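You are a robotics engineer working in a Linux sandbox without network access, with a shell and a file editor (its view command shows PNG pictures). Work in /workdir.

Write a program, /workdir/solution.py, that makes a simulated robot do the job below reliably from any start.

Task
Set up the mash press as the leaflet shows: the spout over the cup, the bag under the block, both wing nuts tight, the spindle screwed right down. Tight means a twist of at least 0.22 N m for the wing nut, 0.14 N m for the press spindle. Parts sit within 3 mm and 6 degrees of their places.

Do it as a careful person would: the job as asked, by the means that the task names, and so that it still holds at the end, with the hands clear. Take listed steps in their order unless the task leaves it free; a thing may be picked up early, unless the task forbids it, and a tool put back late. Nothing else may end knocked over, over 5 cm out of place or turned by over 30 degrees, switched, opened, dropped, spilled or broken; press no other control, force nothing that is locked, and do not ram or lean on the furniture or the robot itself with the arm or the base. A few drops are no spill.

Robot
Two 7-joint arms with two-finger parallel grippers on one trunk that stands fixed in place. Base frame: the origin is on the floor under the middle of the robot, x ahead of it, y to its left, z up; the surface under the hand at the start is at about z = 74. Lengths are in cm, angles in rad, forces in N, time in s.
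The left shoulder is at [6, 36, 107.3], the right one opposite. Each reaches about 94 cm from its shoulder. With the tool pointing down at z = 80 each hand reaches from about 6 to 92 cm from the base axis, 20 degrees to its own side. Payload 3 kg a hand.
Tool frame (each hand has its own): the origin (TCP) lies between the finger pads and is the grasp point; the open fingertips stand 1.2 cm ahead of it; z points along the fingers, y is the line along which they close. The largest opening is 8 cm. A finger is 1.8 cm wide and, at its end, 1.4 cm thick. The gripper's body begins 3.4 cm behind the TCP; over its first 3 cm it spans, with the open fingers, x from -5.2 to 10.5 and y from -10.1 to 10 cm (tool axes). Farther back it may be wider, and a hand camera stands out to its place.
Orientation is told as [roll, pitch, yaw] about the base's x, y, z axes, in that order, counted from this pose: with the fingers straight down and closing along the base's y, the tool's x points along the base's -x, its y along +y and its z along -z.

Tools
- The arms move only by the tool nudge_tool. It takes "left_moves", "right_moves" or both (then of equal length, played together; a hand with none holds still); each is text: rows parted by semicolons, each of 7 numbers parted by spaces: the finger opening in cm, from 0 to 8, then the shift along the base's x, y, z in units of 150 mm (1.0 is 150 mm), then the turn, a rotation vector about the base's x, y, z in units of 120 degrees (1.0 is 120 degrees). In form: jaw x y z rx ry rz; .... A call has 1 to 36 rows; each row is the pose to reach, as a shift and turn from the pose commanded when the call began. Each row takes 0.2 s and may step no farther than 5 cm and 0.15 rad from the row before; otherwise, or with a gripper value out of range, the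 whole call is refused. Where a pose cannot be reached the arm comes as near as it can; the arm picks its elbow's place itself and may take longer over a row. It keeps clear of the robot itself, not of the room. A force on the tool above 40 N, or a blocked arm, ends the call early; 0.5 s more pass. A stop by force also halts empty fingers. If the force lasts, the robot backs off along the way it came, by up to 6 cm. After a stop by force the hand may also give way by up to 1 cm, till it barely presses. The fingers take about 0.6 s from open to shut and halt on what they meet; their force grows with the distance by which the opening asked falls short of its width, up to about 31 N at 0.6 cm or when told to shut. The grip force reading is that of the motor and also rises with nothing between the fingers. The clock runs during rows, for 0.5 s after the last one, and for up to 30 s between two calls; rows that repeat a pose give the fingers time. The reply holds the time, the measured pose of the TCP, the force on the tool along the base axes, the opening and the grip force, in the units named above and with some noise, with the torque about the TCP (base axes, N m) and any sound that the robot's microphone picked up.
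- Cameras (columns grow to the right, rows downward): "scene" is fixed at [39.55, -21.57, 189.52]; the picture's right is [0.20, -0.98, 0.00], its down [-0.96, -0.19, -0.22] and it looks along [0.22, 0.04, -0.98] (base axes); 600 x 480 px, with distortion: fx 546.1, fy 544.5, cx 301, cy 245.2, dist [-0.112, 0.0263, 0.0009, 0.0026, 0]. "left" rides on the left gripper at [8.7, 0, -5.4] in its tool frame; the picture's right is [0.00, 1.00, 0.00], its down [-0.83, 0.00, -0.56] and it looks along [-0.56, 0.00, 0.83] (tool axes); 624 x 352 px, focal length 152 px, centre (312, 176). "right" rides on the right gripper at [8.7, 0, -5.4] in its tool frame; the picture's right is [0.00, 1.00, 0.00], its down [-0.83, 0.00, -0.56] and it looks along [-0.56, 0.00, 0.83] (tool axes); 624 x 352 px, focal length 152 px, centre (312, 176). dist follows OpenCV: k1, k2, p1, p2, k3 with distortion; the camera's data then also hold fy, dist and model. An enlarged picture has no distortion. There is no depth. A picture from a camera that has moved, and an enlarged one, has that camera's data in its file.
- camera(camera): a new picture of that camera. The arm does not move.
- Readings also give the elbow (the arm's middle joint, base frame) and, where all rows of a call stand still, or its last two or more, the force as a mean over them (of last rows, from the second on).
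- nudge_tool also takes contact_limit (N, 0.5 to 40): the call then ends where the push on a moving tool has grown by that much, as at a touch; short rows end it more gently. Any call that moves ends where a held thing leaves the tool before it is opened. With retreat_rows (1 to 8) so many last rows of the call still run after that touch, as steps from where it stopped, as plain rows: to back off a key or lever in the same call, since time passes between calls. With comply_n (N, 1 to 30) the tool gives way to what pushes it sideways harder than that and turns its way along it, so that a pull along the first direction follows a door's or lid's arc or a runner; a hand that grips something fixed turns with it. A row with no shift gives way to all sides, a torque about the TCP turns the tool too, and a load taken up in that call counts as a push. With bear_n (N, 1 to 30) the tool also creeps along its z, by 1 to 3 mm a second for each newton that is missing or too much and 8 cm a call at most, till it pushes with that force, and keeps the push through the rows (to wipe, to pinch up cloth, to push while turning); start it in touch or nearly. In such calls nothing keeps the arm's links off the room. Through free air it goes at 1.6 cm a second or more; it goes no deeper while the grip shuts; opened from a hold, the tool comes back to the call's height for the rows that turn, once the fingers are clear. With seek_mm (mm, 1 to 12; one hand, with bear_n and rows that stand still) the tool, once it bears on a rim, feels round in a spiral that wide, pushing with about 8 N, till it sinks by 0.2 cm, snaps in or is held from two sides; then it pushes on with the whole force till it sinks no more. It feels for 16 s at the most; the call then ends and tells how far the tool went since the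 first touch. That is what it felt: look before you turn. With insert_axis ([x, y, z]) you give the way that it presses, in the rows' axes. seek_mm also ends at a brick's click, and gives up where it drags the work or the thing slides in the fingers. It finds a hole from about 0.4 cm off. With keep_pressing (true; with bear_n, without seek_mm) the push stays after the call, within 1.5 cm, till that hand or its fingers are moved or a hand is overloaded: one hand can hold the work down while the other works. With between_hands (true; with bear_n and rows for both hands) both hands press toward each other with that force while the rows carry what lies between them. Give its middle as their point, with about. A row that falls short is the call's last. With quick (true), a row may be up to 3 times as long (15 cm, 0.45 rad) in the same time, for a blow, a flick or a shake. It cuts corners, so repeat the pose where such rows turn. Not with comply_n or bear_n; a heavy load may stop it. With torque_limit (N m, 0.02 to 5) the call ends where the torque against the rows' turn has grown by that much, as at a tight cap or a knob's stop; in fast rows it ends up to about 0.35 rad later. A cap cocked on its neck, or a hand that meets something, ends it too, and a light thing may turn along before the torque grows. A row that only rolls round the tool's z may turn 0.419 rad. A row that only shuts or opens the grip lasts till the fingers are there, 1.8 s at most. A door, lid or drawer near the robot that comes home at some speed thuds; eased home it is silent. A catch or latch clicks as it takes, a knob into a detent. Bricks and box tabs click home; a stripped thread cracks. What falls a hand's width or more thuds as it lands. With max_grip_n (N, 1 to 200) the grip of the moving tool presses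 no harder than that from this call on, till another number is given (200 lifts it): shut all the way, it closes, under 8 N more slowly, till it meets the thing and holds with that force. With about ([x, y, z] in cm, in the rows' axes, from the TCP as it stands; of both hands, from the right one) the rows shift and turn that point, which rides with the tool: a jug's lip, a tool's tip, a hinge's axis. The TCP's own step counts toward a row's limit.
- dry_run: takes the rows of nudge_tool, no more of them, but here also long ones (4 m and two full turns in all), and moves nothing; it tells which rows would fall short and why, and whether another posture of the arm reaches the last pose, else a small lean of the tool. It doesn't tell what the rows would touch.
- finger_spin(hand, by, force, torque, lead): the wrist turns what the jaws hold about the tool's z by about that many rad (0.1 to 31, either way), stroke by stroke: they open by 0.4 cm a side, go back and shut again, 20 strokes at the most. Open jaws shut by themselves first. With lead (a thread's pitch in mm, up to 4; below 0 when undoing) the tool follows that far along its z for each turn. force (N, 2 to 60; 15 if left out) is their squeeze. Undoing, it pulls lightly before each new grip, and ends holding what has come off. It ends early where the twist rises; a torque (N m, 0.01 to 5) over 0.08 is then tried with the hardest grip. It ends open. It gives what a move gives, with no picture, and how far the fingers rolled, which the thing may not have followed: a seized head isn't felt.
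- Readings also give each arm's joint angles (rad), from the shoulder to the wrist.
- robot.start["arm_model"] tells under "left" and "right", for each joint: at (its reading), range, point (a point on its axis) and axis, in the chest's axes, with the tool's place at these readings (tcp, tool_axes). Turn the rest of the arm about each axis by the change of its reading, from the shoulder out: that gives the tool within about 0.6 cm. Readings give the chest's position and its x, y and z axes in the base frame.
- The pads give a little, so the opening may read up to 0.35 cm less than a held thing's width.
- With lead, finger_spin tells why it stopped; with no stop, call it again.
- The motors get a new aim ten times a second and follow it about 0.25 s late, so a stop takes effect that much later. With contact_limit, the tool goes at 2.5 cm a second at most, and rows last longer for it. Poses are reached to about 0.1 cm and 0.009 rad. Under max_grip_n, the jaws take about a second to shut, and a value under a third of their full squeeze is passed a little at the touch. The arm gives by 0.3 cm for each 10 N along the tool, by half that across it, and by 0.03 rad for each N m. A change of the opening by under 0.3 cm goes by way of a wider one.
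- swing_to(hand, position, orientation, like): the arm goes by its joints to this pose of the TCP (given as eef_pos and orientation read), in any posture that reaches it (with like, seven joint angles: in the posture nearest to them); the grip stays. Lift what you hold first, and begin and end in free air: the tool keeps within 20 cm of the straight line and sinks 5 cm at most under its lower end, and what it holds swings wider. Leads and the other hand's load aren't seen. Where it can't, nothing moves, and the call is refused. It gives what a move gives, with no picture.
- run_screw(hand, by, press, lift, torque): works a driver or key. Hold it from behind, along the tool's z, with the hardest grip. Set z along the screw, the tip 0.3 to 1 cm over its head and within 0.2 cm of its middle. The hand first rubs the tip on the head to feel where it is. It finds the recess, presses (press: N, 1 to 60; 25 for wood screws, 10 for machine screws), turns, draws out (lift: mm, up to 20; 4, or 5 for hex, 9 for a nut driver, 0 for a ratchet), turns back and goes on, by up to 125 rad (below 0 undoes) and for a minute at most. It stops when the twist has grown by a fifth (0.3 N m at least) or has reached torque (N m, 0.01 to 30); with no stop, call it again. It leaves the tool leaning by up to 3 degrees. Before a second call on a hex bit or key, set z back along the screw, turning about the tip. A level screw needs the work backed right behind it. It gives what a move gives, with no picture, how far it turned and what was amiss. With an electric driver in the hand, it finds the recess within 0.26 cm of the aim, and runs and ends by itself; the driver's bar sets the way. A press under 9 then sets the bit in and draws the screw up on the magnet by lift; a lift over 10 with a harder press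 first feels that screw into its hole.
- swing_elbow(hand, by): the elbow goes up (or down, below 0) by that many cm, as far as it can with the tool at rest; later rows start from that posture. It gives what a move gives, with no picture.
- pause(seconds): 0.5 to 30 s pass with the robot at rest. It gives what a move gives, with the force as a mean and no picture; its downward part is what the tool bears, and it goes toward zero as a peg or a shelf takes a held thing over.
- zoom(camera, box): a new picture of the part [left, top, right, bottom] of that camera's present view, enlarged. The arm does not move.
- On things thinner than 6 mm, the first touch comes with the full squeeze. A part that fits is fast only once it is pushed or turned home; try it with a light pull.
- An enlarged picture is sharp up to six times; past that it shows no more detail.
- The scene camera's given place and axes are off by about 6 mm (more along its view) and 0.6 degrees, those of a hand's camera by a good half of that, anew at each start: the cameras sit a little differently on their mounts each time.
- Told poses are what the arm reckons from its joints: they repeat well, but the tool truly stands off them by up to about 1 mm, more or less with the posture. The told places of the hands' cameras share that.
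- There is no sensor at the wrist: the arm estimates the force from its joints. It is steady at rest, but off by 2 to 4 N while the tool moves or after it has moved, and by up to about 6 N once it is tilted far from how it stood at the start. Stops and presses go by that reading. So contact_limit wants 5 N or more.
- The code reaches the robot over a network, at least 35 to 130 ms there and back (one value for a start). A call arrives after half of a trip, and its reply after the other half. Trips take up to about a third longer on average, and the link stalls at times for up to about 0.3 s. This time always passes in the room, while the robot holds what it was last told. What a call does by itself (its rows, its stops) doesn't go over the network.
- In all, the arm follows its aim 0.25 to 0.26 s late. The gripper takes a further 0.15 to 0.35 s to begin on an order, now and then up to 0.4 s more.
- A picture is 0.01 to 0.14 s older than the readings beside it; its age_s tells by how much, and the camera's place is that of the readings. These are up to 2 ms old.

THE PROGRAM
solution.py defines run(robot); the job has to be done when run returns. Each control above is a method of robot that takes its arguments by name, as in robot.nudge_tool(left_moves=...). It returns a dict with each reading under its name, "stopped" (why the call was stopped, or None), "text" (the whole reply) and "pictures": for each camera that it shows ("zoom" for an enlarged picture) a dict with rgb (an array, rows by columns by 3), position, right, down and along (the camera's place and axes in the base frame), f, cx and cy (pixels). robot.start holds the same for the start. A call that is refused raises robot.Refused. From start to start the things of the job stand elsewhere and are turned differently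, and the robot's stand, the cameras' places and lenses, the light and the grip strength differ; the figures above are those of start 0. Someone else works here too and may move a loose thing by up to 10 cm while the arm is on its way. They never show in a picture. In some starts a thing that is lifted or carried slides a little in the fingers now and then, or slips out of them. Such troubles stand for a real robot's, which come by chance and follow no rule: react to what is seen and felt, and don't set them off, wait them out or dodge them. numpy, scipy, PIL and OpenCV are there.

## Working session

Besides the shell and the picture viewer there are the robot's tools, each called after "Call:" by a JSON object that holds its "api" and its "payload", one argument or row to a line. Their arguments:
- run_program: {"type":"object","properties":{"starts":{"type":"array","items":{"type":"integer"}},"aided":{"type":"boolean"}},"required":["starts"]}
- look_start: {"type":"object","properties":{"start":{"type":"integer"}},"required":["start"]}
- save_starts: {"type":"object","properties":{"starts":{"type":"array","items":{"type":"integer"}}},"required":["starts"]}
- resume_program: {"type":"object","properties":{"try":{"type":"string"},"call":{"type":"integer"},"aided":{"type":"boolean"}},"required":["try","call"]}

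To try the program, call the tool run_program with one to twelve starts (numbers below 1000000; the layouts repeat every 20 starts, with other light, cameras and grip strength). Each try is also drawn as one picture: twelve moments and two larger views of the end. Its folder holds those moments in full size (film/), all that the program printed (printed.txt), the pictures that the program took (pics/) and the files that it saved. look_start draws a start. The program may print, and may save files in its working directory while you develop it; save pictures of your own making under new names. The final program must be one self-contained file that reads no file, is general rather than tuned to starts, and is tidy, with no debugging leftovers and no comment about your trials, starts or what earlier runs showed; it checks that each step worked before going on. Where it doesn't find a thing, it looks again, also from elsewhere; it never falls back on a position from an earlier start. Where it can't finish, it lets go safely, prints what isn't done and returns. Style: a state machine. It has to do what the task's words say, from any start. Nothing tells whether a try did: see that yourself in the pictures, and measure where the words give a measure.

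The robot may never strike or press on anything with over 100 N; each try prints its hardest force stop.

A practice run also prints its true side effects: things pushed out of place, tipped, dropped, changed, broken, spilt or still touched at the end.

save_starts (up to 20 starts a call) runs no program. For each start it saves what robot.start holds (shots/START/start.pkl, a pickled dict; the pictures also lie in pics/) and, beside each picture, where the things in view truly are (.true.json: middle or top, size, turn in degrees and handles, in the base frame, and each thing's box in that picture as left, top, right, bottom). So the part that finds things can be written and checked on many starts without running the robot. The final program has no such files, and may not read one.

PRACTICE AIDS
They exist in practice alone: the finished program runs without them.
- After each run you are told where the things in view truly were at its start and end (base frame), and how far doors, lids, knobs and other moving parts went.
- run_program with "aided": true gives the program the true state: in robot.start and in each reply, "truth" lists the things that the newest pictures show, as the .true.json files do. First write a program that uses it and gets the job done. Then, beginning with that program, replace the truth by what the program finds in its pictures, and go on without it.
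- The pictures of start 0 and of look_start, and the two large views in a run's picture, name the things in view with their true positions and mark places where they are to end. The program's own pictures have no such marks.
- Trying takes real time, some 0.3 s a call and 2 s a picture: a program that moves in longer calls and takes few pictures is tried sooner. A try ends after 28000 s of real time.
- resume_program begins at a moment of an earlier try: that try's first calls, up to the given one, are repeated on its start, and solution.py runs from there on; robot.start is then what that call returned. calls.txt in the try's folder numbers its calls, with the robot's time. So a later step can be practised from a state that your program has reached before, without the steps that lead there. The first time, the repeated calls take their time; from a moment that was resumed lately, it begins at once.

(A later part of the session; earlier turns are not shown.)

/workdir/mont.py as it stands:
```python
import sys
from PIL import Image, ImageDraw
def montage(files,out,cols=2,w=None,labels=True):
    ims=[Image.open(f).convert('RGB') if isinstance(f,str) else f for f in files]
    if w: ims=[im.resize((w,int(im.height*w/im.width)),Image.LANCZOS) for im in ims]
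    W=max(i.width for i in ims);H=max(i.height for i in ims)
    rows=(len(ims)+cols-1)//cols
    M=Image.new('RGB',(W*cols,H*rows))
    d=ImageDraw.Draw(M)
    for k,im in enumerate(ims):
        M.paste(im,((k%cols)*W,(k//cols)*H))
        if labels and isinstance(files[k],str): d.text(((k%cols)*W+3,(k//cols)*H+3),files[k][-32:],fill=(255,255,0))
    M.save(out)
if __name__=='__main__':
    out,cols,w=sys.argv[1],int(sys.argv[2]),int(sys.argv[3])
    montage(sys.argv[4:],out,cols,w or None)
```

```bash
cd /workdir && cat src/00_head.py src/10_geometry.py src/40_arm.py src/50_scene.py
```

```text
"""Sets up the mash press: cup, pan, barrel, bag, block, beam, two wing nuts, spindle.

The hand cameras find the parts by colour and outline. The right hand builds the press; a part
that it cannot take directly is first set down nearer by either hand. Lengths are in cm, angles
in rad, forces in N, torques in N m. Poses are 4 x 4 matrices in the base frame.
"""
from dataclasses import dataclass, field, replace
from enum import Enum
from functools import lru_cache
from itertools import product

import cv2
import numpy as np
from scipy import ndimage
from scipy.spatial import ConvexHull, cKDTree
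from scipy.spatial.transform import Rotation

TABLE = 74.0
PI = np.pi
UP = np.array([0.0, 0.0, 1.0])


# ------------------------------------------------------------------------------------ geometry

def pose(x=0.0, y=0.0, z=0.0, turn=(0.0, 0.0, 0.0)):
    """A pose from a place and a rotation vector."""
    matrix = np.eye(4)
    matrix[:3, :3] = cv2.Rodrigues(np.array(turn, float))[0]
    matrix[:3, 3] = x, y, z
    return matrix


def yawed(yaw, x=0.0, y=0.0, z=0.0):
    return pose(x, y, z, (0.0, 0.0, yaw))


def inverse(matrix):
    return np.linalg.inv(matrix)


def carry(matrix, points):
    return np.asarray(points) @ matrix[:3, :3].T + matrix[:3, 3]


def carry_each(matrices, points):
    return points @ matrices[:, :3, :3].transpose(0, 2, 1) + matrices[:, None, :3, 3]


def turned_about(point, turn):
    return pose(*point, turn) @ pose(*-np.asarray(point))


def unit(vectors):
    return vectors / (np.linalg.norm(vectors, axis=-1, keepdims=True) + 1e-9)


def cross(a, b):
    return np.array([a[1] * b[2] - a[2] * b[1], a[2] * b[0] - a[0] * b[2], a[0] * b[1] - a[1] * b[0]])


def wrap(angle, period=2 * PI):
    return (angle + period / 2) % period - period / 2


def yaw_of(matrix):
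    return np.arctan2(matrix[1, 0], matrix[0, 0])


def tilt_of(matrix):
    return np.arccos(np.clip(matrix[..., 2, 2], -1, 1))


FINGERS_DOWN = np.diag([-1.0, 1.0, -1.0, 1.0])


def stance_at(x, y, z, yaw=0.0, pitch=0.0):
    """A stance is a tool pose as (x, y, z, yaw, lean about x, lean about y).

    Its yaw is not wrapped, as the wrist is not. A pitch leans it about the line of closing.
    """
    return np.array([x, y, z, yaw, -pitch * np.sin(yaw), pitch * np.cos(yaw)])


def tool_pose(stance):
    return pose(*stance[:3], (*stance[4:], 0.0)) @ yawed(stance[3]) @ FINGERS_DOWN


def stance_of(tool, near_yaw):
    """The stance of a tool pose, with the yaw that lies nearest to near_yaw."""
    turned = tool @ FINGERS_DOWN
    yaw = np.arctan2(turned[1, 0] - turned[0, 1], turned[0, 0] + turned[1, 1])
    lean = unit(np.array([-turned[1, 2], turned[0, 2]])) * tilt_of(turned)
    return np.array([*tool[:3, 3], near_yaw + wrap(yaw - near_yaw), *lean])


def lean_of(stance):
    return np.hypot(*stance[4:])


def between(stances, step, turn):
    """Stances along straight lines through the given ones, at most step and turn apart."""
    rows = []
    for start, goal in zip(stances, stances[1:]):
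        change = goal - start
        count = max(np.linalg.norm(change[:3]) / step, (abs(change[3]) + lean_of(change)) / turn, 1)
        rows += [start + change * share for share in spaced(0, 1, 1 / count)[1:]]
    return rows


def shifted(stance, x=0.0, y=0.0, z=0.0, yaw=0.0):
    return stance + (x, y, z, yaw, 0.0, 0.0)


def spaced(low, high, step):
    return np.linspace(low, high, max(2, int(np.ceil(abs(high - low) / step - 1e-6)) + 1))


def centred(low, high, step):
    """Middles of equal pieces of a stretch, none longer than step."""
    ends = spaced(low, high, step)
    return (ends[1:] + ends[:-1]) / 2


# ---------------------------------------------------------------------------------------- arms

UPPER_ARM, FOREARM, FOREARM_KINK = 32.66, 39.28, 0.211
WRIST_BACK, WRIST_ASIDE, WRIST_MIDDLE = 20.7, 8.8, 0.785
ACROSS = 24.0           # how far a hand may go over to the side where the other one is parked
GIRTHS = np.array([4.6, 4.8, 4.8, 5.2, 5.6, 6.1, 5.6, 5.8, 6.5])
CAMERA_BACK = 8.7       # how far behind the TCP the camera rides
HOVER = 6.0             # how high over a grasp the hand stops to look
TOUCH = 7.0             # the push that counts as a touch


class Link:
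    """The robot and its newest readings."""

    def __init__(self, robot):
        self.robot, self.reply = robot, robot.start

    def call(self, control, **arguments):
        try:
            self.reply = getattr(self.robot, control)(**arguments)
        except self.robot.Refused as refusal:
            print(f"{control} was refused: {refusal}")
            self.reply = dict(self.reply, stopped="refused")
        return self.reply


class Hand:
    """One arm with its gripper and camera."""

    def __init__(self, link, side):
        self.link, self.side = link, side
        self.sign = 1 if side == "right" else -1
        start = link.robot.start
        self.shoulder = np.add(start["arm_model"][side]["point"][0], start["chest position"])
        self.jaw = min(8.0, self.width)
        self.aim = self.stance          # the stance last commanded, from which rows are counted
        self.mount = np.eye(4)
        self.white = None
        self.lens = View(start["pictures"][side], self)

    def reading(self, name):
        return np.array(self.link.reply[f"{self.side}_{name}"], float)

    @property
    def width(self):
        return float(self.reading("gripper_width"))

    @property
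    def tool(self):
        turn = Rotation.from_euler("xyz", self.reading("orientation")).as_rotvec()
        return pose(*self.reading("eef_pos"), turn) @ FINGERS_DOWN

    @property
    def stance(self):
        tool = self.tool
        return stance_of(tool, self.bearing(tool) - self.sign * self.reading("joint angles")[6])

    def bearing(self, tool):
        return np.arctan2(*(tool[:3, 3] - self.shoulder)[1::-1])

    def stance_for(self, tool):
        """The stance of a tool pose whose yaw lies well within the wrist's range."""
        return stance_of(tool, self.bearing(tool) + WRIST_MIDDLE * self.sign)

    def posture(self, stance):
        """With the elbow up: the joints' ease (below 0: out of range), and the middles of GIRTHS."""
        tool = tool_pose(stance)
        fingers = tool[:3, 2]
        back = tool[:3, 3] - WRIST_BACK * fingers
        hinge = unit(cross(UP, back - self.shoulder))
        for _ in range(4):
            outward = unit(cross(fingers, hinge))
            wrist = back - WRIST_ASIDE * outward
            reach = np.linalg.norm(wrist - self.shoulder)
            ahead = (wrist - self.shoulder) / reach
            left = unit(cross(UP, ahead))
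            cosine = (FOREARM ** 2 + reach ** 2 - UPPER_ARM ** 2) / (2 * FOREARM * reach)
            dip = np.arccos(min(cosine, 1.0)) + FOREARM_KINK
            forearm = np.cos(dip) * ahead - np.sin(dip) * cross(ahead, left)
            normal = cross(forearm, fingers)
            hinge = unit(0.3 * hinge + 0.7 * unit(normal * np.sign(normal @ left) + 0.02 * left))
        twist = np.arccos(min(hinge @ left, 1.0))
        bend = np.arctan2(normal @ hinge, forearm @ fingers)
        roll = stance[3] - self.bearing(tool)
        roll += wrap(np.arctan2(-tool[:3, 0] @ hinge, -tool[:3, 0] @ outward) - roll)
        ease = min((UPPER_ARM + FOREARM - reach) / 6, (reach - 23) / 8, bend + 0.4, 1.1 - twist,
                   2.75 - abs(roll - WRIST_MIDDLE * self.sign), (ACROSS - self.sign * stance[1]) / 6)
        links = [wrist - length * forearm + aside * hinge
                 for length, aside in ((0, 0), (0, 4), (0, 8), (8, 7), (16, 4), (24, 0))]
        return ease, np.array([back + 6 * fingers, back, (back + wrist) / 2, *links])

    def play(self, stances, **options):
        """Sends the stances as rows, in as many calls as it takes; tells why it stopped early."""
        for first in range(0, len(stances), 36):
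            start, rows = tool_pose(self.aim), []
            for stance in stances[first:first + 36]:
                goal = tool_pose(stance)
                turn = Rotation.from_matrix(goal[:3, :3] @ start[:3, :3].T).as_rotvec()
                row = [self.jaw, *(goal - start)[:3, 3] / 15.0, *turn / np.radians(120)]
                rows.append(" ".join(f"{value:.5f}" for value in row))
            reply = self.link.call("nudge_tool", **{f"{self.side}_moves": ";".join(rows)}, **options)
            self.aim = self.stance if reply["stopped"] else stance.copy()
            if reply["stopped"]:
                return reply["stopped"]
        return None

    def move(self, *stances, step=4.0, **options):
        """Goes through the stances in straight lines, then corrects its aim by where it got to."""
        stopped = self.play(between([self.aim, *stances], step, 0.13) + [stances[-1]], **options)
        self.aim += (self.stance - self.aim) * (0.3 if self.is_at(self.aim, 0.5) else 1.0)
        return stopped

    def feel_in(self):
        """Bears down and feels round in a spiral; tells whether the held thing sank into place."""
        stopped = self.play([self.aim] * 3, bear_n=8, seek_mm=7, insert_axis=[0, 0, -1])
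        self.aim = self.stance
        return "sank" in (stopped or "")

    def lift_elbow(self):
        """Brings the elbow back over the line from shoulder to wrist, as posture() takes it to be."""
        tool = self.tool
        sideways = unit(cross(UP, carry(tool, -WRIST_BACK * UP) - self.shoulder))
        if abs((self.reading("elbow") - self.shoulder) @ sideways) > 2.5:
            self.link.call("swing_elbow", hand=self.side, by=20)

    def unwind(self):
        """Turns the shoulder back to the middle of its range; the upper arm is to stand upright."""
        self.link.call("swing_to", hand=self.side, position=self.reading("eef_pos").tolist(),
                       orientation=self.reading("orientation").tolist(), like=[0, 0, 0, 2.1, 0, 1.2, 0])
        self.aim = self.stance

    def is_at(self, stance, within=0.3):
        error = self.stance - stance
        return np.linalg.norm(error[:3]) < within and np.abs(error[3:]).max() < 0.04

    def set_jaw(self, jaw, **options):
        self.jaw = jaw
        self.play([self.aim], **options)

    def holds(self, hold):
        if self.link.reply.get("stopped"):      # the fingers may still be closing on nothing
            self.link.call("pause", seconds=1.0)
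        return abs(self.width - hold.width) < min(0.55, 0.6 * hold.width)

    def take(self, grasp, hold):
        """Lowers the open fingers round a thing and shuts them; tells whether they hold it."""
        self.lift_elbow()
        if not self.move(shifted(grasp, z=HOVER - 0.5), shifted(grasp, z=2.5), contact_limit=TOUCH):
            self.move(grasp, step=0.3, contact_limit=TOUCH)
        if self.is_at(grasp):
            self.set_jaw(0.0, max_grip_n=hold.force)
            if self.holds(hold):
                return True
            self.set_jaw(hold.opening)
        return False

    def roll_to(self, stance, **options):
        """Turns the upright tool about its own axis, which may go in longer steps."""
        return self.play(between([self.aim, stance], 1.0, 0.35), **options)

    def twist(self):
        """The torque with which a gripped screw resists tightening, as a mean of readings at rest."""
        readings = [self.reading("ft_torque")[2]]
        while len(readings) < 4 and np.mean(readings) > 0.3:
            self.link.call("pause", seconds=0.5)
            readings.append(self.reading("ft_torque")[2])
        return np.mean(readings)

    def look(self, points=None):
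        """A picture, enlarged so that it just holds the points; without points, a wide one."""
        size = np.array(self.lens.rgb.shape[1::-1])
        middle, share = size * (0.5, 0.3125), 0.625
        if points is not None:
            pixels = self.lens.project(carry(self.lens.tool @ inverse(self.tool), points)).clip(0, size)
            low, high = pixels.min(axis=0), pixels.max(axis=0)
            share = np.clip(((high - low + 24) / size).max(), 0.25, 1.0)
            middle = ((low + high) / 2).clip(size * share / 2, size * (1 - share / 2))
        corners = np.rint([middle - size * share / 2, middle + size * share / 2])
        reply = self.link.robot.zoom(camera=self.side, box=[int(value) for value in corners.ravel()])
        return View(reply["pictures"]["zoom"], self)


# --------------------------------------------------------------------------------------- scene

CLEAR = 0.68    # the belief that leaves no doubt about how a thing lies,
SURE = 0.5      # that which it takes to find one,
LIKELY = 0.35   # that which confirms one where it is expected,
FAINT = 0.25    # and that which is worth following up


@dataclass
class Thread:
    """How a part is screwed down."""
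    pitch: float
    torque: float               # the reading to stop at, well above what counts as tight
    hold: Hold


NUT_THREAD = Thread(0.125, 0.6, Hold(yawed(PI / 2, z=1.6), 1.8, 5.5))
SPINDLE_THREAD = Thread(0.3, 0.45, Hold(pose(z=9.5), 4.55, 6.2, 20))


@dataclass(eq=False)
class Thing:
    """Something on the table. A part of the press also has a seat, in the press's frame."""
    name: str
    seat: np.ndarray = None
    guide: "Thing" = None       # what it is centred on
    mouth: float = 0.0          # this far above its seat it enters its guide
    caught: float = 0.0         # from this far above its seat it slides home by itself
    drop: float = 0.0           # this far above its seat it is let go at the latest
    thread: Thread = None
    place: np.ndarray = None
    tight: bool = False
    done: bool = False
    setbacks: int = 0
    failures: list = field(default_factory=list)    # tool poses that came to nothing
    doubted: np.ndarray = np.inf                    # where it last seemed to have been moved

    @property
    def kind(self):
        return KINDS[self.name]

    @property
    def keyed(self):
        """Whether it matters how it is turned in its seat."""
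        return self.name in ("pan", "beam")

    @property
    def press_on(self):
        return 0.0 if self.name == "bag" else 0.3


class Scene:
    """All that is known to stand on the table."""

    def __init__(self):
        press = self.press = Thing("press", np.eye(4))
        barrel = self.barrel = Thing("barrel", pose(z=4.95), press, 0.6, 0.35)
        self.parts = [
            Thing("cup", pose(RING, z=0.6), press, 0.5, 0.3),
            Thing("pan", pose(z=BED), press, 0.7, 0.4),
            barrel,
            Thing("bag", pose(z=5.4), press, 6.1, 4.0, 3.4),
            Thing("block", pose(z=10.65), barrel, 0.85, 0.5),
            Thing("beam", pose(z=SHOULDER), press, 3.6, 3.25),
            *[Thing("nut", pose(y=y, z=18.0), press, 1.6, 1.2, 0.7, NUT_THREAD) for y in (-POST, POST)],
            Thing("spindle", pose(z=14.2), press, 4.6, 2.0, 1.2, SPINDLE_THREAD),
        ]
        others = [Thing(name) for name in ("leaflet", "leaflet", "new stone", "old stone", "holder")]
        self.things = [self.press, *others, *self.parts]

    def seat_of(self, part):
        """Where the part is to end: as in the leaflet, but centred on its guide as that stands."""
        nominal = self.press.place @ part.guide.seat
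        return pose(*(part.guide.place - nominal)[:2, 3]) @ self.press.place @ part.seat

    def known(self, *but):
        return [thing for thing in self.things if thing not in but and thing.place is not None]

    def solids(self, *but):
        return [solid for thing in self.known(*but) for solid in placed(thing.kind.pieces, thing.place)]

    def cloud(self, *but):
        return np.concatenate([carry(thing.place, thing.kind.cloud) for thing in self.known(*but)])

    def find(self, thing, views, least=SURE, enough=0.0):
        """Looks for the thing at rest and, unless the belief in that is enough, lying in any way."""
        others, best = self.solids(thing), least
        kind, former, thing.place = thing.kind, thing.place, None
        for finds, doubt in (search(views, kind, others), 0.0), (hunt(views, kind, others, former), 0.04):
            for merit, place in finds:
                overlap = np.mean(distance(others, carry(place, kind.skin)) < 0.1)
                in_range = thing.seat is None or place[1, 3] > MILL_SIDE
                if merit - doubt > best and overlap < 0.25 and in_range:
                    best, thing.place = merit - doubt, kind.settled(place)
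            if best > enough:
                break
        return thing.place is not None

    def find_all(self, views):
        """Large things go first, as they explain what would pass for small ones."""
        for thing in sorted(self.things, key=lambda thing: -thing.kind.size):
            if thing.place is None:
                self.find(thing, views)
        for part in self.parts:
            if part.place is None:
                self.find(part, views, enough=SURE)
```

```bash
cd /workdir && cat src/25_things.py; cat t_127.py; cat plain.py; ls runs | tail -30
```

```text
# -------------------------------------------------------------------------------------- things
# Each thing has its origin at the middle of its foot and stands as it does in the finished
# press, whose cup lies towards -x and whose posts stand along y.

BED = 4.5
SHOULDER = 16.0
STUD_TIP = 19.55
POST = 7.8
RING = -10.0

PRESS = [
    box((-6.4, 6.4), (-10.0, 10.0), (0.6, BED), "walnut"),
    box((-6.4, 6.4), (-12.1, 12.1), (0.0, 0.6), "walnut"),
    box((-13.5, -6.4), (-3.9, 3.9), (0.0, 0.6), "walnut"),
    Tube(2.7, (0.6, 1.1), None, pose(RING), wall=0.45),
    *[Tube(0.35, (BED, 5.2), None, pose(x, y)) for x, y in product((-4.2, 4.2), repeat=2)],
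    *[Tube(0.8, (BED, SHOULDER), None, pose(y=y)) for y in (-POST, POST)],
    *[Tube(0.4, (SHOULDER, STUD_TIP), None, pose(y=y)) for y in (-POST, POST)],
]
CUP = [Tube((2.1, 2.4), (0.0, 3.6), "blue", wall=0.2), Tube(2.0, (0.0, 0.25), "blue")]
PAN = [
    Tube(5.5, (0.0, 1.75), "white", wall=0.36),
    Tube(5.55, (1.75, 2.0), "navy", wall=0.46),
    Tube(5.2, (0.0, 0.3), "white"),
    Tube(2.89, (0.3, 1.0), "white"),
    Tube(0.55, (5.4, 8.9), "white", pose(z=0.83, turn=(0, -PI / 2, 0))),
]
BARREL = [Tube(3.5, (0.0, 6.5), "steel", wall=0.3)]
BAG = [Tube((2.35, 2.85), (0.0, 0.9), "cream"), Tube(2.85, (0.9, 3.9), "cream"),
       Tube((2.85, 2.55), (3.9, 5.1), "cream")]
BLOCK = [Tube(3.1, (0.0, 2.1), "pine"), Tube(1.4, (2.1, 3.5), "brass")]
BEAM = [
    box((-1.8, 1.8), (-9.8, 9.8), (0.0, 2.0), "pine"),
    Tube(1.5, (2.0, 2.8), "brass", wall=0.8),
    *[Tube(0.45, (2.0, 2.01), None, pose(y=y)) for y in (-POST, POST)],
]
WING = [(0.75, 0.2), (1.35, 0.45), (2.1, 1.7), (1.95, 2.35), (1.35, 2.35), (0.75, 1.2)]
NUT = [
    Tube(0.95, (0.0, 1.2), "brass", wall=0.5),
    *[Prism(WING, (-0.18, 0.18), "brass", yawed(yaw) @ pose(turn=(PI / 2, 0, 0))) for yaw in (0, PI)],
]
SPINDLE = [Tube(0.5, (0.1, 3.2), "steel"), Tube(0.58, (3.2, 8.42), "steel"),
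           Tube(2.37, (8.42, 9.98), "red")]

LEAFLET = [Prism([(0.0, 0.0), (15.2, 0.0), (15.2, 26.4)], (-21.0, 21.0), "paper",
                 pose(turn=(PI / 2, 0, 0)))]
HOLDER = [box((-3.5, 3.5), (-3.5, 3.5), (0.0, 3.6), "pine")]
STONES = [[Tube(5.2, (0.0, 2.6), colour, wall=2.2), Tube(1.1, (0.0, 5.0))]
          for colour in ("chalk", "clay")]


def gripper(opening):
    """The hand in its tool frame: two fingers of three pieces each, then its body and camera."""
    finger = (0.0, 1.4, (-0.5, 1.2)), (0.2, 2.1, (-1.6, -0.5)), (0.8, 2.6, (-3.4, -1.6))
    return [
        *[box((-0.9, 0.9), sorted(side * (opening / 2 + y) for y in (inner, outer)), zs)
          for side, (inner, outer, zs) in product((-1, 1), finger)],
        box((-2.2, 2.2), (-10.2, 10.2), (-6.0, -3.4)),
        box((-3.2, 3.2), (-10.2, 10.2), (-10.4, -6.0)),
        box((-5.2, -2.9), (-1.6, 1.6), (-8.2, -3.8)),
        box((3.2, 9.0), (-1.3, 1.3), (-10.4, -7.0)),
        box((7.0, 10.9), (-1.3, 1.3), (-8.1, -4.5)),
    ]


@dataclass(eq=False)
class Hold:
    """A way to grip a thing: the pads close along the x of this frame, at its origin."""
    frame: np.ndarray
    width: float
    opening: float
    force: float = 200.0
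    seats: bool = True          # whether the thing can go to its seat in this hold
    skews: tuple = (0.0,)       # turns of the fingers that the thing follows as they shut
    back: float = 0.0           # how far the pads stay short of the origin
    floor: float = 0.0          # the height above the table that the fingertips stay over
    by_tips: bool = False       # whether it lies so low that the pads' corners take it, closing level
    risk: float = 0.0

    def __post_init__(self):
        self.gripper = gripper(self.opening)


def all_round(height, *figures, **options):
    return [Hold(yawed(yaw, z=height), *figures, **options) for yaw in np.arange(12) * PI / 12]


def end_to_end(height, length, y=0.0, **options):
    """A hold that closes along the thing's z, for when it lies on its side."""
    return Hold(pose(y=y, z=height, turn=(0, PI / 2, 0)), length, min(length + 2.2, 8.0),
                seats=False, risk=0.4, **options)


# How far a thing may shift along and turn about x, y and z while its outline is fitted.
FIXED = (0.0, 0.0, 0.0, 0.0, 0.0, 0.0)
SLIDING = (3.0, 3.0, 0.0, 0.0, 0.0, 0.0)
ON_TABLE = (3.0, 3.0, 0.0, 0.0, 0.0, 1.0)
IN_FINGERS = (0.3, 0.1, 0.3, 0.05, 0.15, 0.05)
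IN_SEAT = (0.5, 0.5, 0.5, 0.05, 0.05, 0.3)
LOOSE = (1.0, 1.0, 1.0, 0.3, 0.3, 0.3)


@dataclass
class Accent:
    """A thin line on a thing that tells apart poses in which its body looks much the same."""
    points: np.ndarray
    tone: int                   # the one in which it exceeds what is beside it
    width: float
    alike: np.ndarray


SPOUT = Accent(np.outer(spaced(6.0, 8.6, 0.2), (-1, 0, 0)) + 0.9 * UP, 2, 0.3,
               np.array([yawed(yaw) for yaw in centred(-PI, PI, 0.015)]))
STRING = Accent(Tube.circle(2.85, 3.9, 0.5)[0], 0, 0.15, np.array([
    turned_about(2.55 * UP, tilt * np.array([np.cos(way), np.sin(way), 0.0]))
    for tilt in centred(0, PI, 0.07) for way in centred(0, 2 * PI, 0.07 / np.sin(tilt))]))


@dataclass
class Kind:
    """A kind of thing: its shape, what it is found by and how it is held."""
    pieces: list
    mark: object                # a piece whose colour stands out
    period: float = 0.0         # the turn about its z within which it is looked for; 0 if round
    holds: list = ()
    tints: tuple = ()           # all the colours by which it differs from the table
    accent: Accent = None
    rest: np.ndarray = field(default_factory=pose)      # how it lies on the table
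    fallen: list = ()           # further ways to lie, where its silhouettes hardly tell them apart
    plain: float = 0.52         # the belief that a close picture gives where it has not been moved

    def __post_init__(self):
        self.size = max(2 * piece.half.max() for piece in self.pieces)
        self.skin, self.colours = skin(self.pieces, min(self.size / 9, 1.2))
        self.cloud = np.concatenate([skin(self.pieces, 0.6)[0],
                                     outline(placed(self.pieces), np.full(3, 99.0), 0.4)[0]])
        self.marked = [self.mark, *(piece for piece in self.pieces if piece.colour == self.mark.colour)]
        step = max(self.size / 14, 0.25)
        runs = map(spaced, self.skin.min(axis=0) - 1, self.skin.max(axis=0) + 1, [step] * 3)
        around = np.array(list(product(*runs)))
        gaps = distance(placed(self.marked), around)
        self.halo = around[(gaps > 0.35) & (gaps < 0.35 + step)]
        self.halo_and_skin = np.vstack([self.halo, self.skin])

    def period_at(self, place):
        return self.period if abs(place[2, 2]) > 0.995 else 2 * PI

    def yaws(self, place):
        """The turns about the vertical to try for a thing that is tilted like this place."""
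        period = self.period_at(place)
        return centred(-period / 2, period / 2, min(0.2, 1.2 / self.size)) if period else [0.0]

    def tipped(self, place):
        """By how much it is tilted from the way in which it rests."""
        return tilt_of(place) - tilt_of(self.rest)

    def rests(self, place):
        return abs(self.tipped(place)) < 0.13 and abs(place[2, 3] - TABLE - self.rest[2, 3]) < 0.45

    def settled(self, place):
        """A measured pose with a round thing's x made level, and made to rest if it all but does."""
        if not self.period:
            place = place @ yawed(np.arctan2(-place[2, 0], place[2, 1]))
        return yawed(yaw_of(place), *place[:2, 3], TABLE) @ self.rest if self.rests(place) else place


KINDS = {
    "press": Kind(PRESS, box((-6.4, 6.4), (-10.0, 10.0), (BED - 0.6, BED), "walnut"), 2 * PI),
    "leaflet": Kind(LEAFLET, box((0.0, 0.9), (-21.0, 21.0), (0.0, 0.6), "paper"), 0.4),
    "new stone": Kind(STONES[0], STONES[0][0]),
    "old stone": Kind(STONES[1], STONES[1][0]),
    "holder": Kind(HOLDER, HOLDER[0], PI / 2),
    "cup": Kind(CUP, Tube(2.2, (2.0, 3.6), "blue"), 0, [
        *all_round(2.7, 4.64, 6.4, 12),
        *all_round(1.5, 4.45, 6.4, 12, seats=False, risk=0.1),
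        end_to_end(1.8, 3.6, force=12, back=1.8)], ("blue",), plain=0.65),
    "pan": Kind(PAN, PAN[1], 2 * PI, [
        Hold(yawed(yaw) @ pose(-5.32, z=1.8), 0.38, 1.3, risk=0.15 * abs(yaw))
        for yaw in spaced(-PI, PI, PI / 9)[1:] if abs(yaw) > 0.1],
        ("bright", "cream", "navy"), SPOUT, plain=0.46),
    "barrel": Kind(BARREL, Tube(3.0, (6.0, 6.5), "dark"), 0, [
        *all_round(5.6, 7.0, 8.0),
        *all_round(3.8, 7.0, 8.0, seats=False, back=0.6, risk=0.1),
        end_to_end(3.25, 6.5, back=3.0)], ("pierced",), plain=0.6,
        fallen=[yawed(yaw) @ pose(0, 3.25, 3.5, (PI / 2, 0, 0)) for yaw in centred(0, PI, 0.35)]),
    "bag": Kind(BAG, Tube(2.7, (4.0, 5.2), "cream"), 0, [
        *all_round(4.4, 5.6, 7.6, 6),
        *all_round(3.0, 5.6, 7.6, 6, seats=False, back=0.3, risk=0.1),
        end_to_end(2.55, 5.1, force=6, back=1.0)], ("cream",), STRING),
    "block": Kind(BLOCK, Tube(3.1, (1.6, 2.1), "pine"), 0, [
        *all_round(3.55, 2.73, 4.5, floor=2.1),
        *all_round(1.4, 6.15, 7.6, seats=False, back=0.4),
        end_to_end(1.75, 3.5, back=0.8)], ("pine", "brass"), plain=0.65,
        fallen=[pose(z=3.5, turn=(PI, 0, 0))]),
    "beam": Kind(BEAM, BEAM[0], PI, [
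        Hold(pose(z=1.6), 3.57, 5.4),
        *[Hold(pose(y=y, z=1.6), 3.57, 5.4, seats=False, risk=0.1 * abs(y) - 0.3)
          for y in (-8.8, -6.0, -3.5, 3.5, 6.0, 8.8)],
        *[end_to_end(1.0, 2.0, y, back=0.6) for y in (-6.0, -3.0, 3.0, 6.0)]], ("pine", "brass"), plain=0.72),
    "nut": Kind(NUT, Tube(0.95, (0.6, 1.4), "brass"), PI, [
        Hold(yawed(PI / 2, z=1.5), 1.8, 3.8),
        *[Hold(yawed(PI / 2 + yaw, z=1.5), 1.8, 4.4, seats=False) for yaw in (-0.4, 0.4)],
        Hold(pose(z=1.8), 4.1, 5.8, seats=False, skews=(0.0, -0.15, 0.15), floor=-0.2, by_tips=True),
        end_to_end(0.8, 1.5)], ("brass",), plain=0.62),
    "spindle": Kind(SPINDLE, SPINDLE[2], 0, [
        Hold(pose(z=9.2), 4.55, 6.8),
        *[Hold(yawed(spin, z=9.2), 4.55, 6.4, seats=False, skews=(0.0, -0.2, 0.2), risk=0.3)
          for spin in np.arange(1, 10) * PI / 10],
        *[Hold(yawed(spin, z=z), 1.25, 3.2, seats=False, skews=(0.0, -0.3, 0.3, -0.55, 0.55))
          for z, spin in product((2.2, 4.2, 6.2), (0.0, -0.3, 0.3))],
        *[end_to_end(9.2, 1.56, skews=(0.0, -0.3, 0.3), back=back) for back in (2.0, 2.4)]],
        ("red",), plain=0.48, rest=pose(z=0.63, turn=(np.radians(80), 0, 0))),
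}


from devlib import *
V,S,H=load_run('060_start87'); s=[s for s in S if s['state']=='PLAN' and s['part']==2][0]
sc=Scene()
for th,d in zip(sc.things,s['things']): vars(th).update(d)
link=fake_link(127); hands=[Hand(link,'right'),Hand(link,'left')]; part=sc.parts[2]; part.place=pose(85.3,-7.06,74)
P=Planner(sc,part); g=np.array([85.29,-7.06,79.6,3.33,.32,-.69])
if __name__=='__main__':
  for z in (0,2,4,6):
    e,links=hands[0].posture(shifted(g,z=z)); d,i=P.tree.query(links); print(z,round(e,2),(d-GIRTHS),gap_to(gripper(8),tool_pose(shifted(g,z=z)),P.points))
  e,links=hands[0].posture(g); print(links); print(P.points[P.tree.query(links)[1]])
  for n in range(5):
    t0=time.time(); p=P.plan(hands); print(p.hand.side,p.cost,p.grasp,p.seats,P.room(p.hand,p.grasp,p.hold.gripper),time.time()-t0); part.failures.append(tool_pose(p.grasp))
"""views of a run made without hooks: {call: View}"""
from devlib import *
import json
def load_plain(run):
    st=pickle.load(open(f"shots/{run.split('start')[1]}/start.pkl",'rb')); link=Link(types.SimpleNamespace(start=st)); R=Hand(link,'right')
    cam_in_tool=inverse(R.lens.tool)@R.lens.told
    calls=[l.split() for l in open(f'runs/{run}/calls.txt')]; zs=[(int(c[0]),float(c[1])) for c in calls if c[-1]=='zoom']
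    files=sorted(glob.glob(f'runs/{run}/pics/*_zoom.png'),key=lambda f:int(os.path.basename(f).split('_')[0])); assert len(files)==len(zs),(len(files),len(zs))
    h=types.SimpleNamespace(side='right',mount=np.eye(4),white=None,width=8.0); V={}
    for (n,t),f in zip(zs,files):
        d=json.load(open(f[:-3]+'json')); d['rgb']=np.array(Image.open(f).convert('RGB')); h.tool=np.eye(4); v=View(d,h); h.tool=v.told@inverse(cam_in_tool); v=View(d,h); v.n=n; v.t=t; V[n]=v
    return V,h,link
def mont(V,ns,cols=3):
    ims=[]
    for n in ns:
        i=Image.fromarray(V[n].rgb).resize((520,293)); ImageDraw.Draw(i).text((4,4),str(n),fill=(255,0,0)); ims.append(i)
    stack(ims,cols).save('tmp/v.png')
if __name__=='__main__':
    V,h,link=load_plain(sys.argv[1]); a,b=map(int,sys.argv[2:4])
    for n,v in V.items():
        if a<=n<=b and (len(sys.argv)<5 or v.tool[2,3]<96): print(n,v.t,stance_of(v.tool,0.5))
    if len(sys.argv)>4: mont(V,[int(x) for x in sys.argv[4:]])
059_start80
059_start82
059_start83
060_start78
060_start84
060_start85
060_start86
060_start87
060_start88
060_start89
060_start90
061_start91
061_start92
061_start93
061_start94
061_start95
061_start96
061_start97
061_start99
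062_start120
062_start121
062_start122
062_start123
062_start124
062_start125
062_start126
062_start127
062_start128
062_start129
064_start127
```

```bash
cd /workdir && for s in 122 123 124 127 129; do echo == $s; cat runs/062_start$s/printed.txt; done; ls runs/062_start127; head -30 runs/062_start127/calls.txt; cat runs/064_start127/printed.txt | head -40
```

```text
== 122
block: it slipped from the fingers
beam: it slipped from the fingers
spindle: it slipped from the fingers
spindle: it is not where it was
spindle: it is not where it was
spindle: it is not where it was
spindle: it is not where it was
spindle: it is not where it was
spindle: no room for the fingers
spindle: it is not where it was
spindle: it slipped from the fingers
spindle: set down to be gripped anew
spindle: set down to be gripped anew
The press is set up.
== 123
barrel: set down to be gripped anew
bag: could not grip it
bag: set down to be gripped anew
beam: it slipped from the fingers
nut: set down to be gripped anew
spindle: set down to be gripped anew
The press is set up.
== 124
bag: could not grip it
bag: set down to be gripped anew
beam: it is not where it was
nut: set down to be gripped anew
spindle: set down to be gripped anew
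The press is set up.
== 127
barrel: it is not where it was
barrel: could not carry it over
barrel: could not carry it over
barrel: set down to be gripped anew
barrel: could not grip it
barrel: could not grip it
barrel: could not grip it
barrel: could not carry it over
barrel: it slipped from the fingers
barrel: set down to be gripped anew
barrel: set down to be gripped anew
bag: set down to be gripped anew
nut: set down to be gripped anew
nut: it slipped from the fingers
nut: it slipped from the fingers
spindle: set down to be gripped anew
The press is set up.
== 129
pan: it is not where it was
bag: set down to be gripped anew
spindle: set down to be gripped anew
The press is set up.
calls.txt
film
film.png
pics
printed.txt
solution.py
1 1.9 s nudge_tool
2 3.3 s nudge_tool
3 3.4 s zoom
4 5.2 s nudge_tool
5 5.4 s zoom
6 8.4 s nudge_tool
7 8.5 s zoom
8 11.9 s nudge_tool
9 12.0 s zoom
10 18.3 s nudge_tool
11 20.4 s nudge_tool
12 20.5 s zoom
13 23.1 s nudge_tool
14 23.2 s zoom
15 25.2 s nudge_tool
16 25.3 s zoom
17 27.5 s nudge_tool
18 27.6 s zoom
19 30.6 s nudge_tool
20 30.7 s zoom
21 34.1 s nudge_tool
22 34.2 s zoom
23 42.1 s nudge_tool
24 42.2 s zoom
25 55.4 s nudge_tool
26 55.5 s zoom
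27 59.2 s nudge_tool
28 59.3 s zoom
29 60.6 s swing_elbow
30 64.3 s nudge_tool
time: 235.8
left_eef_pos: [34.03, 49.96, 112.01]
left_orientation: [-0.002, -0.005, 0.0]
left_ft_force: [-0.4, 0.2, 0.4]
left_mean force: [-0.17, 0.56, 0.28]
left_ft_torque: [-0.07, -0.08, 0.0]
left_gripper_width: 7.99
left_grasp_force: 0.1
left_joint angles: [-0.173, -0.819, -0.236, 2.641, -0.175, 1.306, -0.29]
left_elbow: [-11.7, 34.92, 134.81]
right_eef_pos: [85.32, -6.99, 79.92]
right_orientation: [-0.227, 0.74, -3.042]
right_ft_force: [-0.7, -1.2, 0.3]
right_mean force: [1.45, -1.4, -1.83]
right_ft_torque: [0.23, -0.06, -0.12]
right_gripper_width: 7.14
right_grasp_force: 24.0
right_joint angles: [0.279, 1.168, 0.115, 1.258, 0.068, -0.044, -3.117]
right_elbow: [36.8, -26.19, 112.19]
right joints allow a turn about the tool's z of: [5.934, -1.396]
chest position: [-0.01, -0.01, 107.3]
chest axes: [[1.0, 0.0, 0.0], [0.0, 1.0, 0.0001], [0.0, -0.0001, 1.0]]
stops so far: 1, the hardest at 40 N
stopped in row 1 (right hand): the force on the tool passed its limit at 40 N (the readings are from after the stop); the commanded pose is now the measured one
```

```bash
cd /workdir && cat devlib.py; cat hooks.py; cat build.sh
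```

```text
import pickle,glob,time,sys,os,types
from PIL import Image, ImageDraw
from mont import montage
for f in sorted(glob.glob('/workdir/src/*.py')): exec(compile(open(f).read(),f,'exec'))
np.set_printoptions(precision=2,suppress=True,linewidth=170)
STARTS=list(range(20))
def true_pose(t):
    n=t['name']; x,y,z=t['centre']; a=np.radians(t['yaw'])
    if n=='drip cup': return 'cup',yawed(0,x,y,z-1.8)
    if n=='perforated barrel': return 'barrel',yawed(0,x,y,z-3.3)
    if n=='cassava mash bag': return 'bag',yawed(a,x,y,z-2.6)
    if n=='pressing block': return 'block',yawed(0,x,y,z-1.8)
    if n=='cross beam': return 'beam',yawed(a-PI/2,x,y,z-1.4)
    if n=='wing nut': return 'nut',yawed(a,x,y,z-1.2)
    if n=='drip pan': return 'pan',yawed(a+PI/2,x,y,z-1.0)@pose(1.7)
    if n=='press spindle': return 'spindle',yawed(a,x,y,z)@pose(turn=(np.radians(t['tilt']),0,0))@pose(z=-5)
    return n,yawed(a,x,y,z)
def load(run):
    L=pickle.load(open(f'/workdir/runs/{run}/log.pkl','rb'))
    H={s:types.SimpleNamespace(side=s,mount=np.eye(4),white=None) for s in('left','right')}; V=[];T={}
    for l in L:
        h=H[l['hand']]; h.tool=l['tool']; h.width=l['width']; v=View(l,h); v.log=l; V.append(v)
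        for t in l.get('truth') or []: T[t['name'],tuple(t['centre'])]=true_pose(t)
    return H,V,list(T.values())
def draw(v,items,scale=1):
    im=Image.fromarray(v.rgb.astype(np.uint8)); im=im.resize((int(im.width*scale),int(im.height*scale)),Image.BICUBIC); d=ImageDraw.Draw(im)
    for kind,P,*rest in items:
        t=Trace(v,KINDS[kind] if isinstance(kind,str) else kind,P,rest[0] if rest else ())
        for u,w in (t.pixels+.5)*scale: d.rectangle((u-.5,w-.5,u+.5,w+.5),fill=(0,255,0))
    return im
def vec(P): return np.r_[P[:3,3],np.degrees(Rotation.from_matrix(P[:3,:3]).as_rotvec())]
def loadc(k):
    H,V,T=load(f'020_start{k}')
    for h in H.values(): h.white=table_grey([v for v in V if v.hand is h])
    P,H['left'].mount,H['right'].mount=pickle.load(open(f'/workdir/tmp/cal{k}.pkl','rb'))
    return H,V,T,P
def crop(v,items,c,r,size=460):
    m=v.project(np.array(c,float)); rp=r*v.scale(np.array(c,float)); s=size/(2*rp)
    return draw(v,items,s).crop(tuple(int(x*s) for x in (*(m-rp),*(m+rp))))
def fake_link(k=0):
    st=pickle.load(open(f'/workdir/shots/{k}/start.pkl','rb'))
    return Link(types.SimpleNamespace(start=st))
def load_run(run):
    """views, snaps and hands of a dev run"""
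    L=pickle.load(open(f'/workdir/runs/{run}/views.pkl','rb')); S=pickle.load(open(f'/workdir/runs/{run}/snaps.pkl','rb'))
    H={s:types.SimpleNamespace(side=s,mount=S[-1]['hands'][s][0],white=S[-1]['hands'][s][1]) for s in('left','right')}; V={}
    for l in L:
        h=H[l['side']]; h.tool=l['tool']; h.width=l['width']; t=l['told']
        v=View(dict(rgb=l['rgb'] if l['rgb'].ndim==3 else cv2.imdecode(l['rgb'],1),f=l['focal'],cx=l['centre'][0]+.5,cy=l['centre'][1]+.5,position=t[:3,3],right=t[:3,0],down=t[:3,1],along=t[:3,2]),h); v.log=l; v.n=l['n']; V[l['n']]=v
    return V,S,H
def scene_at(S,n,which=0):
    s=[s for s in S if s['n']==n][which]; sc=Scene()
    for t,d in zip(sc.things,s['things']): vars(t).update(d)
    return sc,s
def stack(ims,cols=1):
    w=max(i.width for i in ims); h=max(i.height for i in ims); o=Image.new('RGB',(w*cols,h*-(-len(ims)//cols)))
    for k,i in enumerate(ims): o.paste(i,(k%cols*w,k//cols*h))
    return o


# ================= DEV HOOKS =================
import pickle, os, time, json, sys
np.set_printoptions(precision=2, suppress=True, linewidth=200)
def vec(P): return np.r_[P[:3,3],np.degrees(Rotation.from_matrix(P[:3,:3]).as_rotvec())]
_print=print; LOG=open('log.txt','w') if 'runs' in os.getcwd() else None
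def log(*a):
    if LOG: _print(*a,file=LOG,flush=True)
def print(*a):
    log(*a)
    if not str(a[0]).startswith((' ','==')) and 'gripped anew' not in str(a[0]): _print(*a)
class Spy:
    def __init__(s,robot,n=0): s.r=robot; s.start=robot.start; s.Refused=robot.Refused; s.n=n; s.truth=None
    def __getattr__(s,name):
        def f(**k):
            r=getattr(s.r,name)(**k); s.n+=1
            if r.get('truth') is not None: s.truth=r['truth']
            if name=='nudge_tool':
                h='left' if 'left_moves' in k else 'right'; rows=k[h+'_moves'].count(';')+1
                extra=[l for l in r['text'].split('\n') if not l.startswith(('time','left_','right_','chest','left joints','right joints','stopped'))]
                log(f"   #{s.n} t={r['time']:.0f} {h[0]} n{rows} p={r[h+'_eef_pos']} o={r[h+'_orientation']} F={r[h+'_ft_force']} Tz={r[h+'_ft_torque'][2]} w={r[h+'_gripper_width']} el={r[h+'_elbow'][2]:.0f} q1={r[h+'_joint angles'][0]:.1f} q5={r[h+'_joint angles'][4]:.1f}",(r['stopped'] or '')[:110],*extra)
            elif name in('swing_elbow','swing_to'): log(f"   #{s.n} elbow {name} {r[k['hand']+'_elbow']} q5={r[k['hand']+'_joint angles'][4]:.1f}",r['stopped'])
            return r
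        return f
VIEWS=[]; JOB=[None]
_look=Hand.look
def look(self,points=None):
    v=_look(self,points); spy=self.link.robot
    VIEWS.append(dict(n=spy.n,side=self.side,tool=v.tool,width=self.width,rgb=cv2.imencode('.png',v.rgb.astype(np.uint8))[1],focal=v.focal,centre=v.centre,told=v.told,truth=spy.truth))
    v.n=spy.n
    return v
Hand.look=look
NAMES={'cup':'drip cup','pan':'drip pan','barrel':'perforated barrel','bag':'cassava mash bag','block':'pressing block','beam':'cross beam','nut':'wing nut','spindle':'press spindle'}
MID={'cup':(0,0,1.8),'pan':(-1.7,0,1),'barrel':(0,0,3.25),'bag':(0,0,2.6),'block':(0,0,1.75),'beam':(0,0,1.4),'nut':(0,0,1.2),'spindle':(0,0,5)}
def vs_truth(place):
    job=JOB[0]; c=carry(place,np.array(MID[job.part.name],float)); T=[t for t in job.link.robot.truth or [] if t['name']==NAMES[job.part.name]]
    if not T: return f'{c} tilt {np.degrees(tilt_of(place)):.1f}'
    t=min(T,key=lambda t:np.linalg.norm(t['centre']-c)); return f"{c} tilt {np.degrees(tilt_of(place)):.1f} | true {t['centre']} yaw {t['yaw']} tilt {t['tilt']} err {c-t['centre']}"
_belief=belief
def belief(views,kind,place,screens=()):
    b=_belief(views,kind,place,screens); who=sys._getframe(1).f_code.co_name; who=sys._getframe(2).f_code.co_name if who=='confirmed' else who
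    if who in('agrees','inspect'): print(f'   belief {b:.2f} edge {edge_match(views,kind,place,screens):.2f} colour {colour_match(views,kind,place,screens):.2f} spill {spill(views,kind,place,screens):.2f} views',[v.n for v in views])
    if who=='inspect': print('   seen',vs_truth(place),'off seat',vec(inverse(JOB[0].scene.seat_of(JOB[0].part))@place))
    if who in('search','hunt') and JOB[0].part and kind is JOB[0].part.kind and b>.47: print(f'   {who} {b:.2f}',vs_truth(place))
    return b
_inf=Job.in_fingers
def in_fingers(self,expected,*a):
    seen,v=_inf(self,expected,*a); k=self.part.kind
    slid=np.linalg.norm(carry(seen,k.skin)-carry(expected,k.skin),axis=1).max()
    print('   held',vs_truth(v.tool@self.step.held),('slid' if expected is self.step.seen else 'bias')+f' {slid:.2f} change',vec(inverse(expected)@seen)); return seen,v
Job.in_fingers=in_fingers
def snapshot(job,state):
    st=job.part and job.step and dict(vars(job.step),hand=job.step.hand.side,hold=job.part.kind.holds.index(job.step.hold) if job.step.hold in job.part.kind.holds else None)
    return dict(n=job.link.robot.n,state=state.name,tours=job.tours,part=job.part and job.scene.parts.index(job.part),step=st,
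        hands={h.side:(h.mount,h.white,h.jaw) for h in job.hands},
        things=[{k:getattr(t,k) for k in('place','tight','done','setbacks')}|dict(failures=list(t.failures)) for t in job.scene.things])
def restore(job,s):
    job.tours=s['tours']; job.part=None if s['part'] is None else job.scene.parts[s['part']]
    for h in job.hands: h.mount,h.white,h.jaw=s['hands'][h.side]; h.aim=h.stance
    for t,d in zip(job.scene.things,s['things']): vars(t).update(d)
    if s['step'] and s['step']['hold'] is not None:
        job.step=Plan(**dict(s['step'],hand=job.right if s['step']['hand']=='right' else job.left,hold=job.part.kind.holds[s['step']['hold']]))
    return State[s['state']]
SNAPS=[]
def do(job,state):
    SNAPS.append(snapshot(job,state)); pickle.dump(SNAPS,open('snaps.pkl','wb'))
    print(f"== {state.name} {job.part.name if job.part else ''} @{job.link.robot.n} t={job.link.reply['time']:.0f}")
    t0=time.process_time(); nxt=getattr(job,state.name.lower())()
    if state is State.SURVEY: print('   found',[(t.name,None if t.place is None else vec(t.place)[[0,1,5]].round(1).tolist()) for t in job.scene.things],'\n   press',vec(job.scene.press.place) if job.scene.press.place is not None else None,'mount',vec(job.right.mount),f'cpu {time.process_time()-t0:.1f}')
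    if state is State.PLAN and job.step: p=job.step; print(f"   plan {p.hand.side} hold {job.part.kind.holds.index(p.hold)} cost {p.cost:.1f} grasp {p.grasp} release {p.release} seats {p.seats} tipped {job.part.kind.tipped(job.part.place):.2f}>{job.part.kind.tipped(tool_pose(p.release)@p.held):.2f} cpu {time.process_time()-t0:.1f}")
    if state in(State.APPROACH,State.SEARCH,State.EXAMINE) and job.part.place is not None: print('   place',vs_truth(job.part.place),f'cpu {time.process_time()-t0:.1f}')
    if state is State.SEAT and job.part.guide.name!='press': print('   guide',vec(job.part.guide.place))
    return nxt
def toss(job,rng,want=None,high=(2,5)):
    """turn a resting part over and let it fall at a free spot"""
    P=Planner(job.scene,job.part); kind=job.part.kind; want=want or rng.uniform(1.1,1.7)
    for plan in sorted(P.reaches(job.hands,job.part.place),key=lambda p:p.cost-1.5*min(lean_of(p.grasp),.6)):
        if not np.isfinite(P.grasp_cost(plan,job.part.place)): continue
        places=LEANS@plan.held
        if job.part.name=='beam': places=places[np.abs(places[:,2,1])<.3]
        lying=places[np.argmin(np.abs(np.abs(kind.tipped(places))-want))]; pts=carry(lying,kind.cloud); lying=pose(*-pts.mean(0)[:2],TABLE+rng.uniform(*high)-pts[:,2].min())@lying
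        for spot in P.spots(plan.hand,plan.grasp[:2]):
            c,rel=P.best_release(plan,[yawed(y,*spot)@lying for y in rng.uniform(0,7,8)],1.5)
            if rel is not None:
                job.step=replace(plan,release=rel); st=State.APPROACH
                while st in(State.APPROACH,State.GRIP,State.CARRY,State.SET_DOWN): st=do(job,st)
                return st
    return State.PLAN
def dropping(job,rng,chance):
    """open the fingers somewhere along a carry, once a part"""
    travel=job.travel; done=set()
    def f(hand,goal,held=None):
        if held is None or job.part in done or not job.step.seats or job.part.name not in chance or rng.random()>chance[job.part.name]: return travel(hand,goal,held)
        done.add(job.part); job.park(job.left); hand.lift_elbow(); path=Planner(job.scene,job.part).path(hand,goal,held)
        if not path: return False
        rows=between([hand.aim,*path],4.0,0.13); k=int(rng.uniform(.3,1)*len(rows)); hand.play(rows[:k])
        print(f'DEV drop {job.part.name} at row {k}/{len(rows)}',(hand.tool@held)[:3,3]); hand.set_jaw(job.step.hold.opening); hand.move(shifted(hand.aim,z=3)); hand.set_jaw(0.0); return False
    job.travel=f
def tilting(job,rng):
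    sight=job.sight
    def f():
        held=sight()
        if job.part.name!='bag': return held
        a=rng.uniform(0,7); return held@turned_about(2.6*UP,.045*np.array([np.cos(a),np.sin(a),0]))
    job.sight=f
_peer=Job.peer
def peer(self):
    r=_peer(self); P=self.scene.press.place[:2,3]
    _print('peer',self.part.place[:2,3]-P,self.scene.barrel.place[:2,3]-P,[(t['name'][-4:],t['centre'][:2]) for t in self.link.robot.truth or [] if t['name'] in('cassava mash bag','perforated barrel','drip pan')]); return r
Job.peer=peer
def run(robot):
    spy=Spy(robot); state=State.SURVEY
    cfg=json.load(open('/workdir/dev.json')); number=int(os.getcwd().split('start')[-1]); rng=np.random.default_rng(number); cfg.update(cfg.get(str(number),{}))
    if robot.start['time']>0.5:
        old=pickle.load(open(f"/workdir/runs/{cfg['try']}/snaps.pkl",'rb')); s=[s for s in old if s['n']==cfg['call']][cfg.get('which',0)]
        spy.n=cfg['call']; spy.start=pickle.load(open(f"/workdir/runs/{cfg['try']}/first.pkl",'rb'))
        job=Job(spy); job.link.call('pause',seconds=0.5); state=restore(job,s); state=State[cfg.get('state',state.name)]
    else: job=Job(spy)
    JOB[0]=job; pickle.dump(spy.start,open('first.pkl','wb'))
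    if 'tilt' in cfg: tilting(job,rng)
    if 'drop' in cfg: dropping(job,rng,cfg['drop'])
    try:
        if 'mess' in cfg:
            do(job,State.SURVEY)
            for k in cfg['mess']:
                job.part=job.scene.parts[k]; job.step=None
                if job.part.place is None: continue
                state=toss(job,rng)
                for _ in range(3 if 'deep' in cfg else 0):
                    while state in(State.SEARCH,State.EXAMINE): state=do(job,state)
                    if state is not State.PLAN or tilt_of(job.part.place)>1.9: break
                    state=toss(job,rng,2.2,(.3,.6)) if tilt_of(job.part.place)>1 else toss(job,rng)
                job.part.setbacks=12; job.part.failures=[]; first=vs_truth(job.part.place) if state is State.PLAN else None
                while state not in(State.FINISH,State.INSPECT) and not(state is State.PLAN and job.part.kind.rests(job.part.place)):
                    state=State.INSPECT if state is State.CHOOSE and job.part.place is None else do(job,State.EXAMINE if state is State.CHOOSE else state)
                    if state is State.PLAN and first is None: first=vs_truth(job.part.place)
                print(f'MESS {job.part.name} {state.name} setbacks {job.part.setbacks-12}\n  first',first,'\n  last ',None if job.part.place is None else vs_truth(job.part.place))
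            state=State.FINISH
        while state is not State.END and [state.name,job.part and job.part.name]!=cfg.get('stop'): state=do(job,state)
    finally: pickle.dump(VIEWS,open('views.pkl','wb'))
#!/bin/bash
cd /workdir; cat src/*.py > solution.py; [ "$1" = dev ] && cat hooks.py >> solution.py; python -c "import solution" && wc -l solution.py
```

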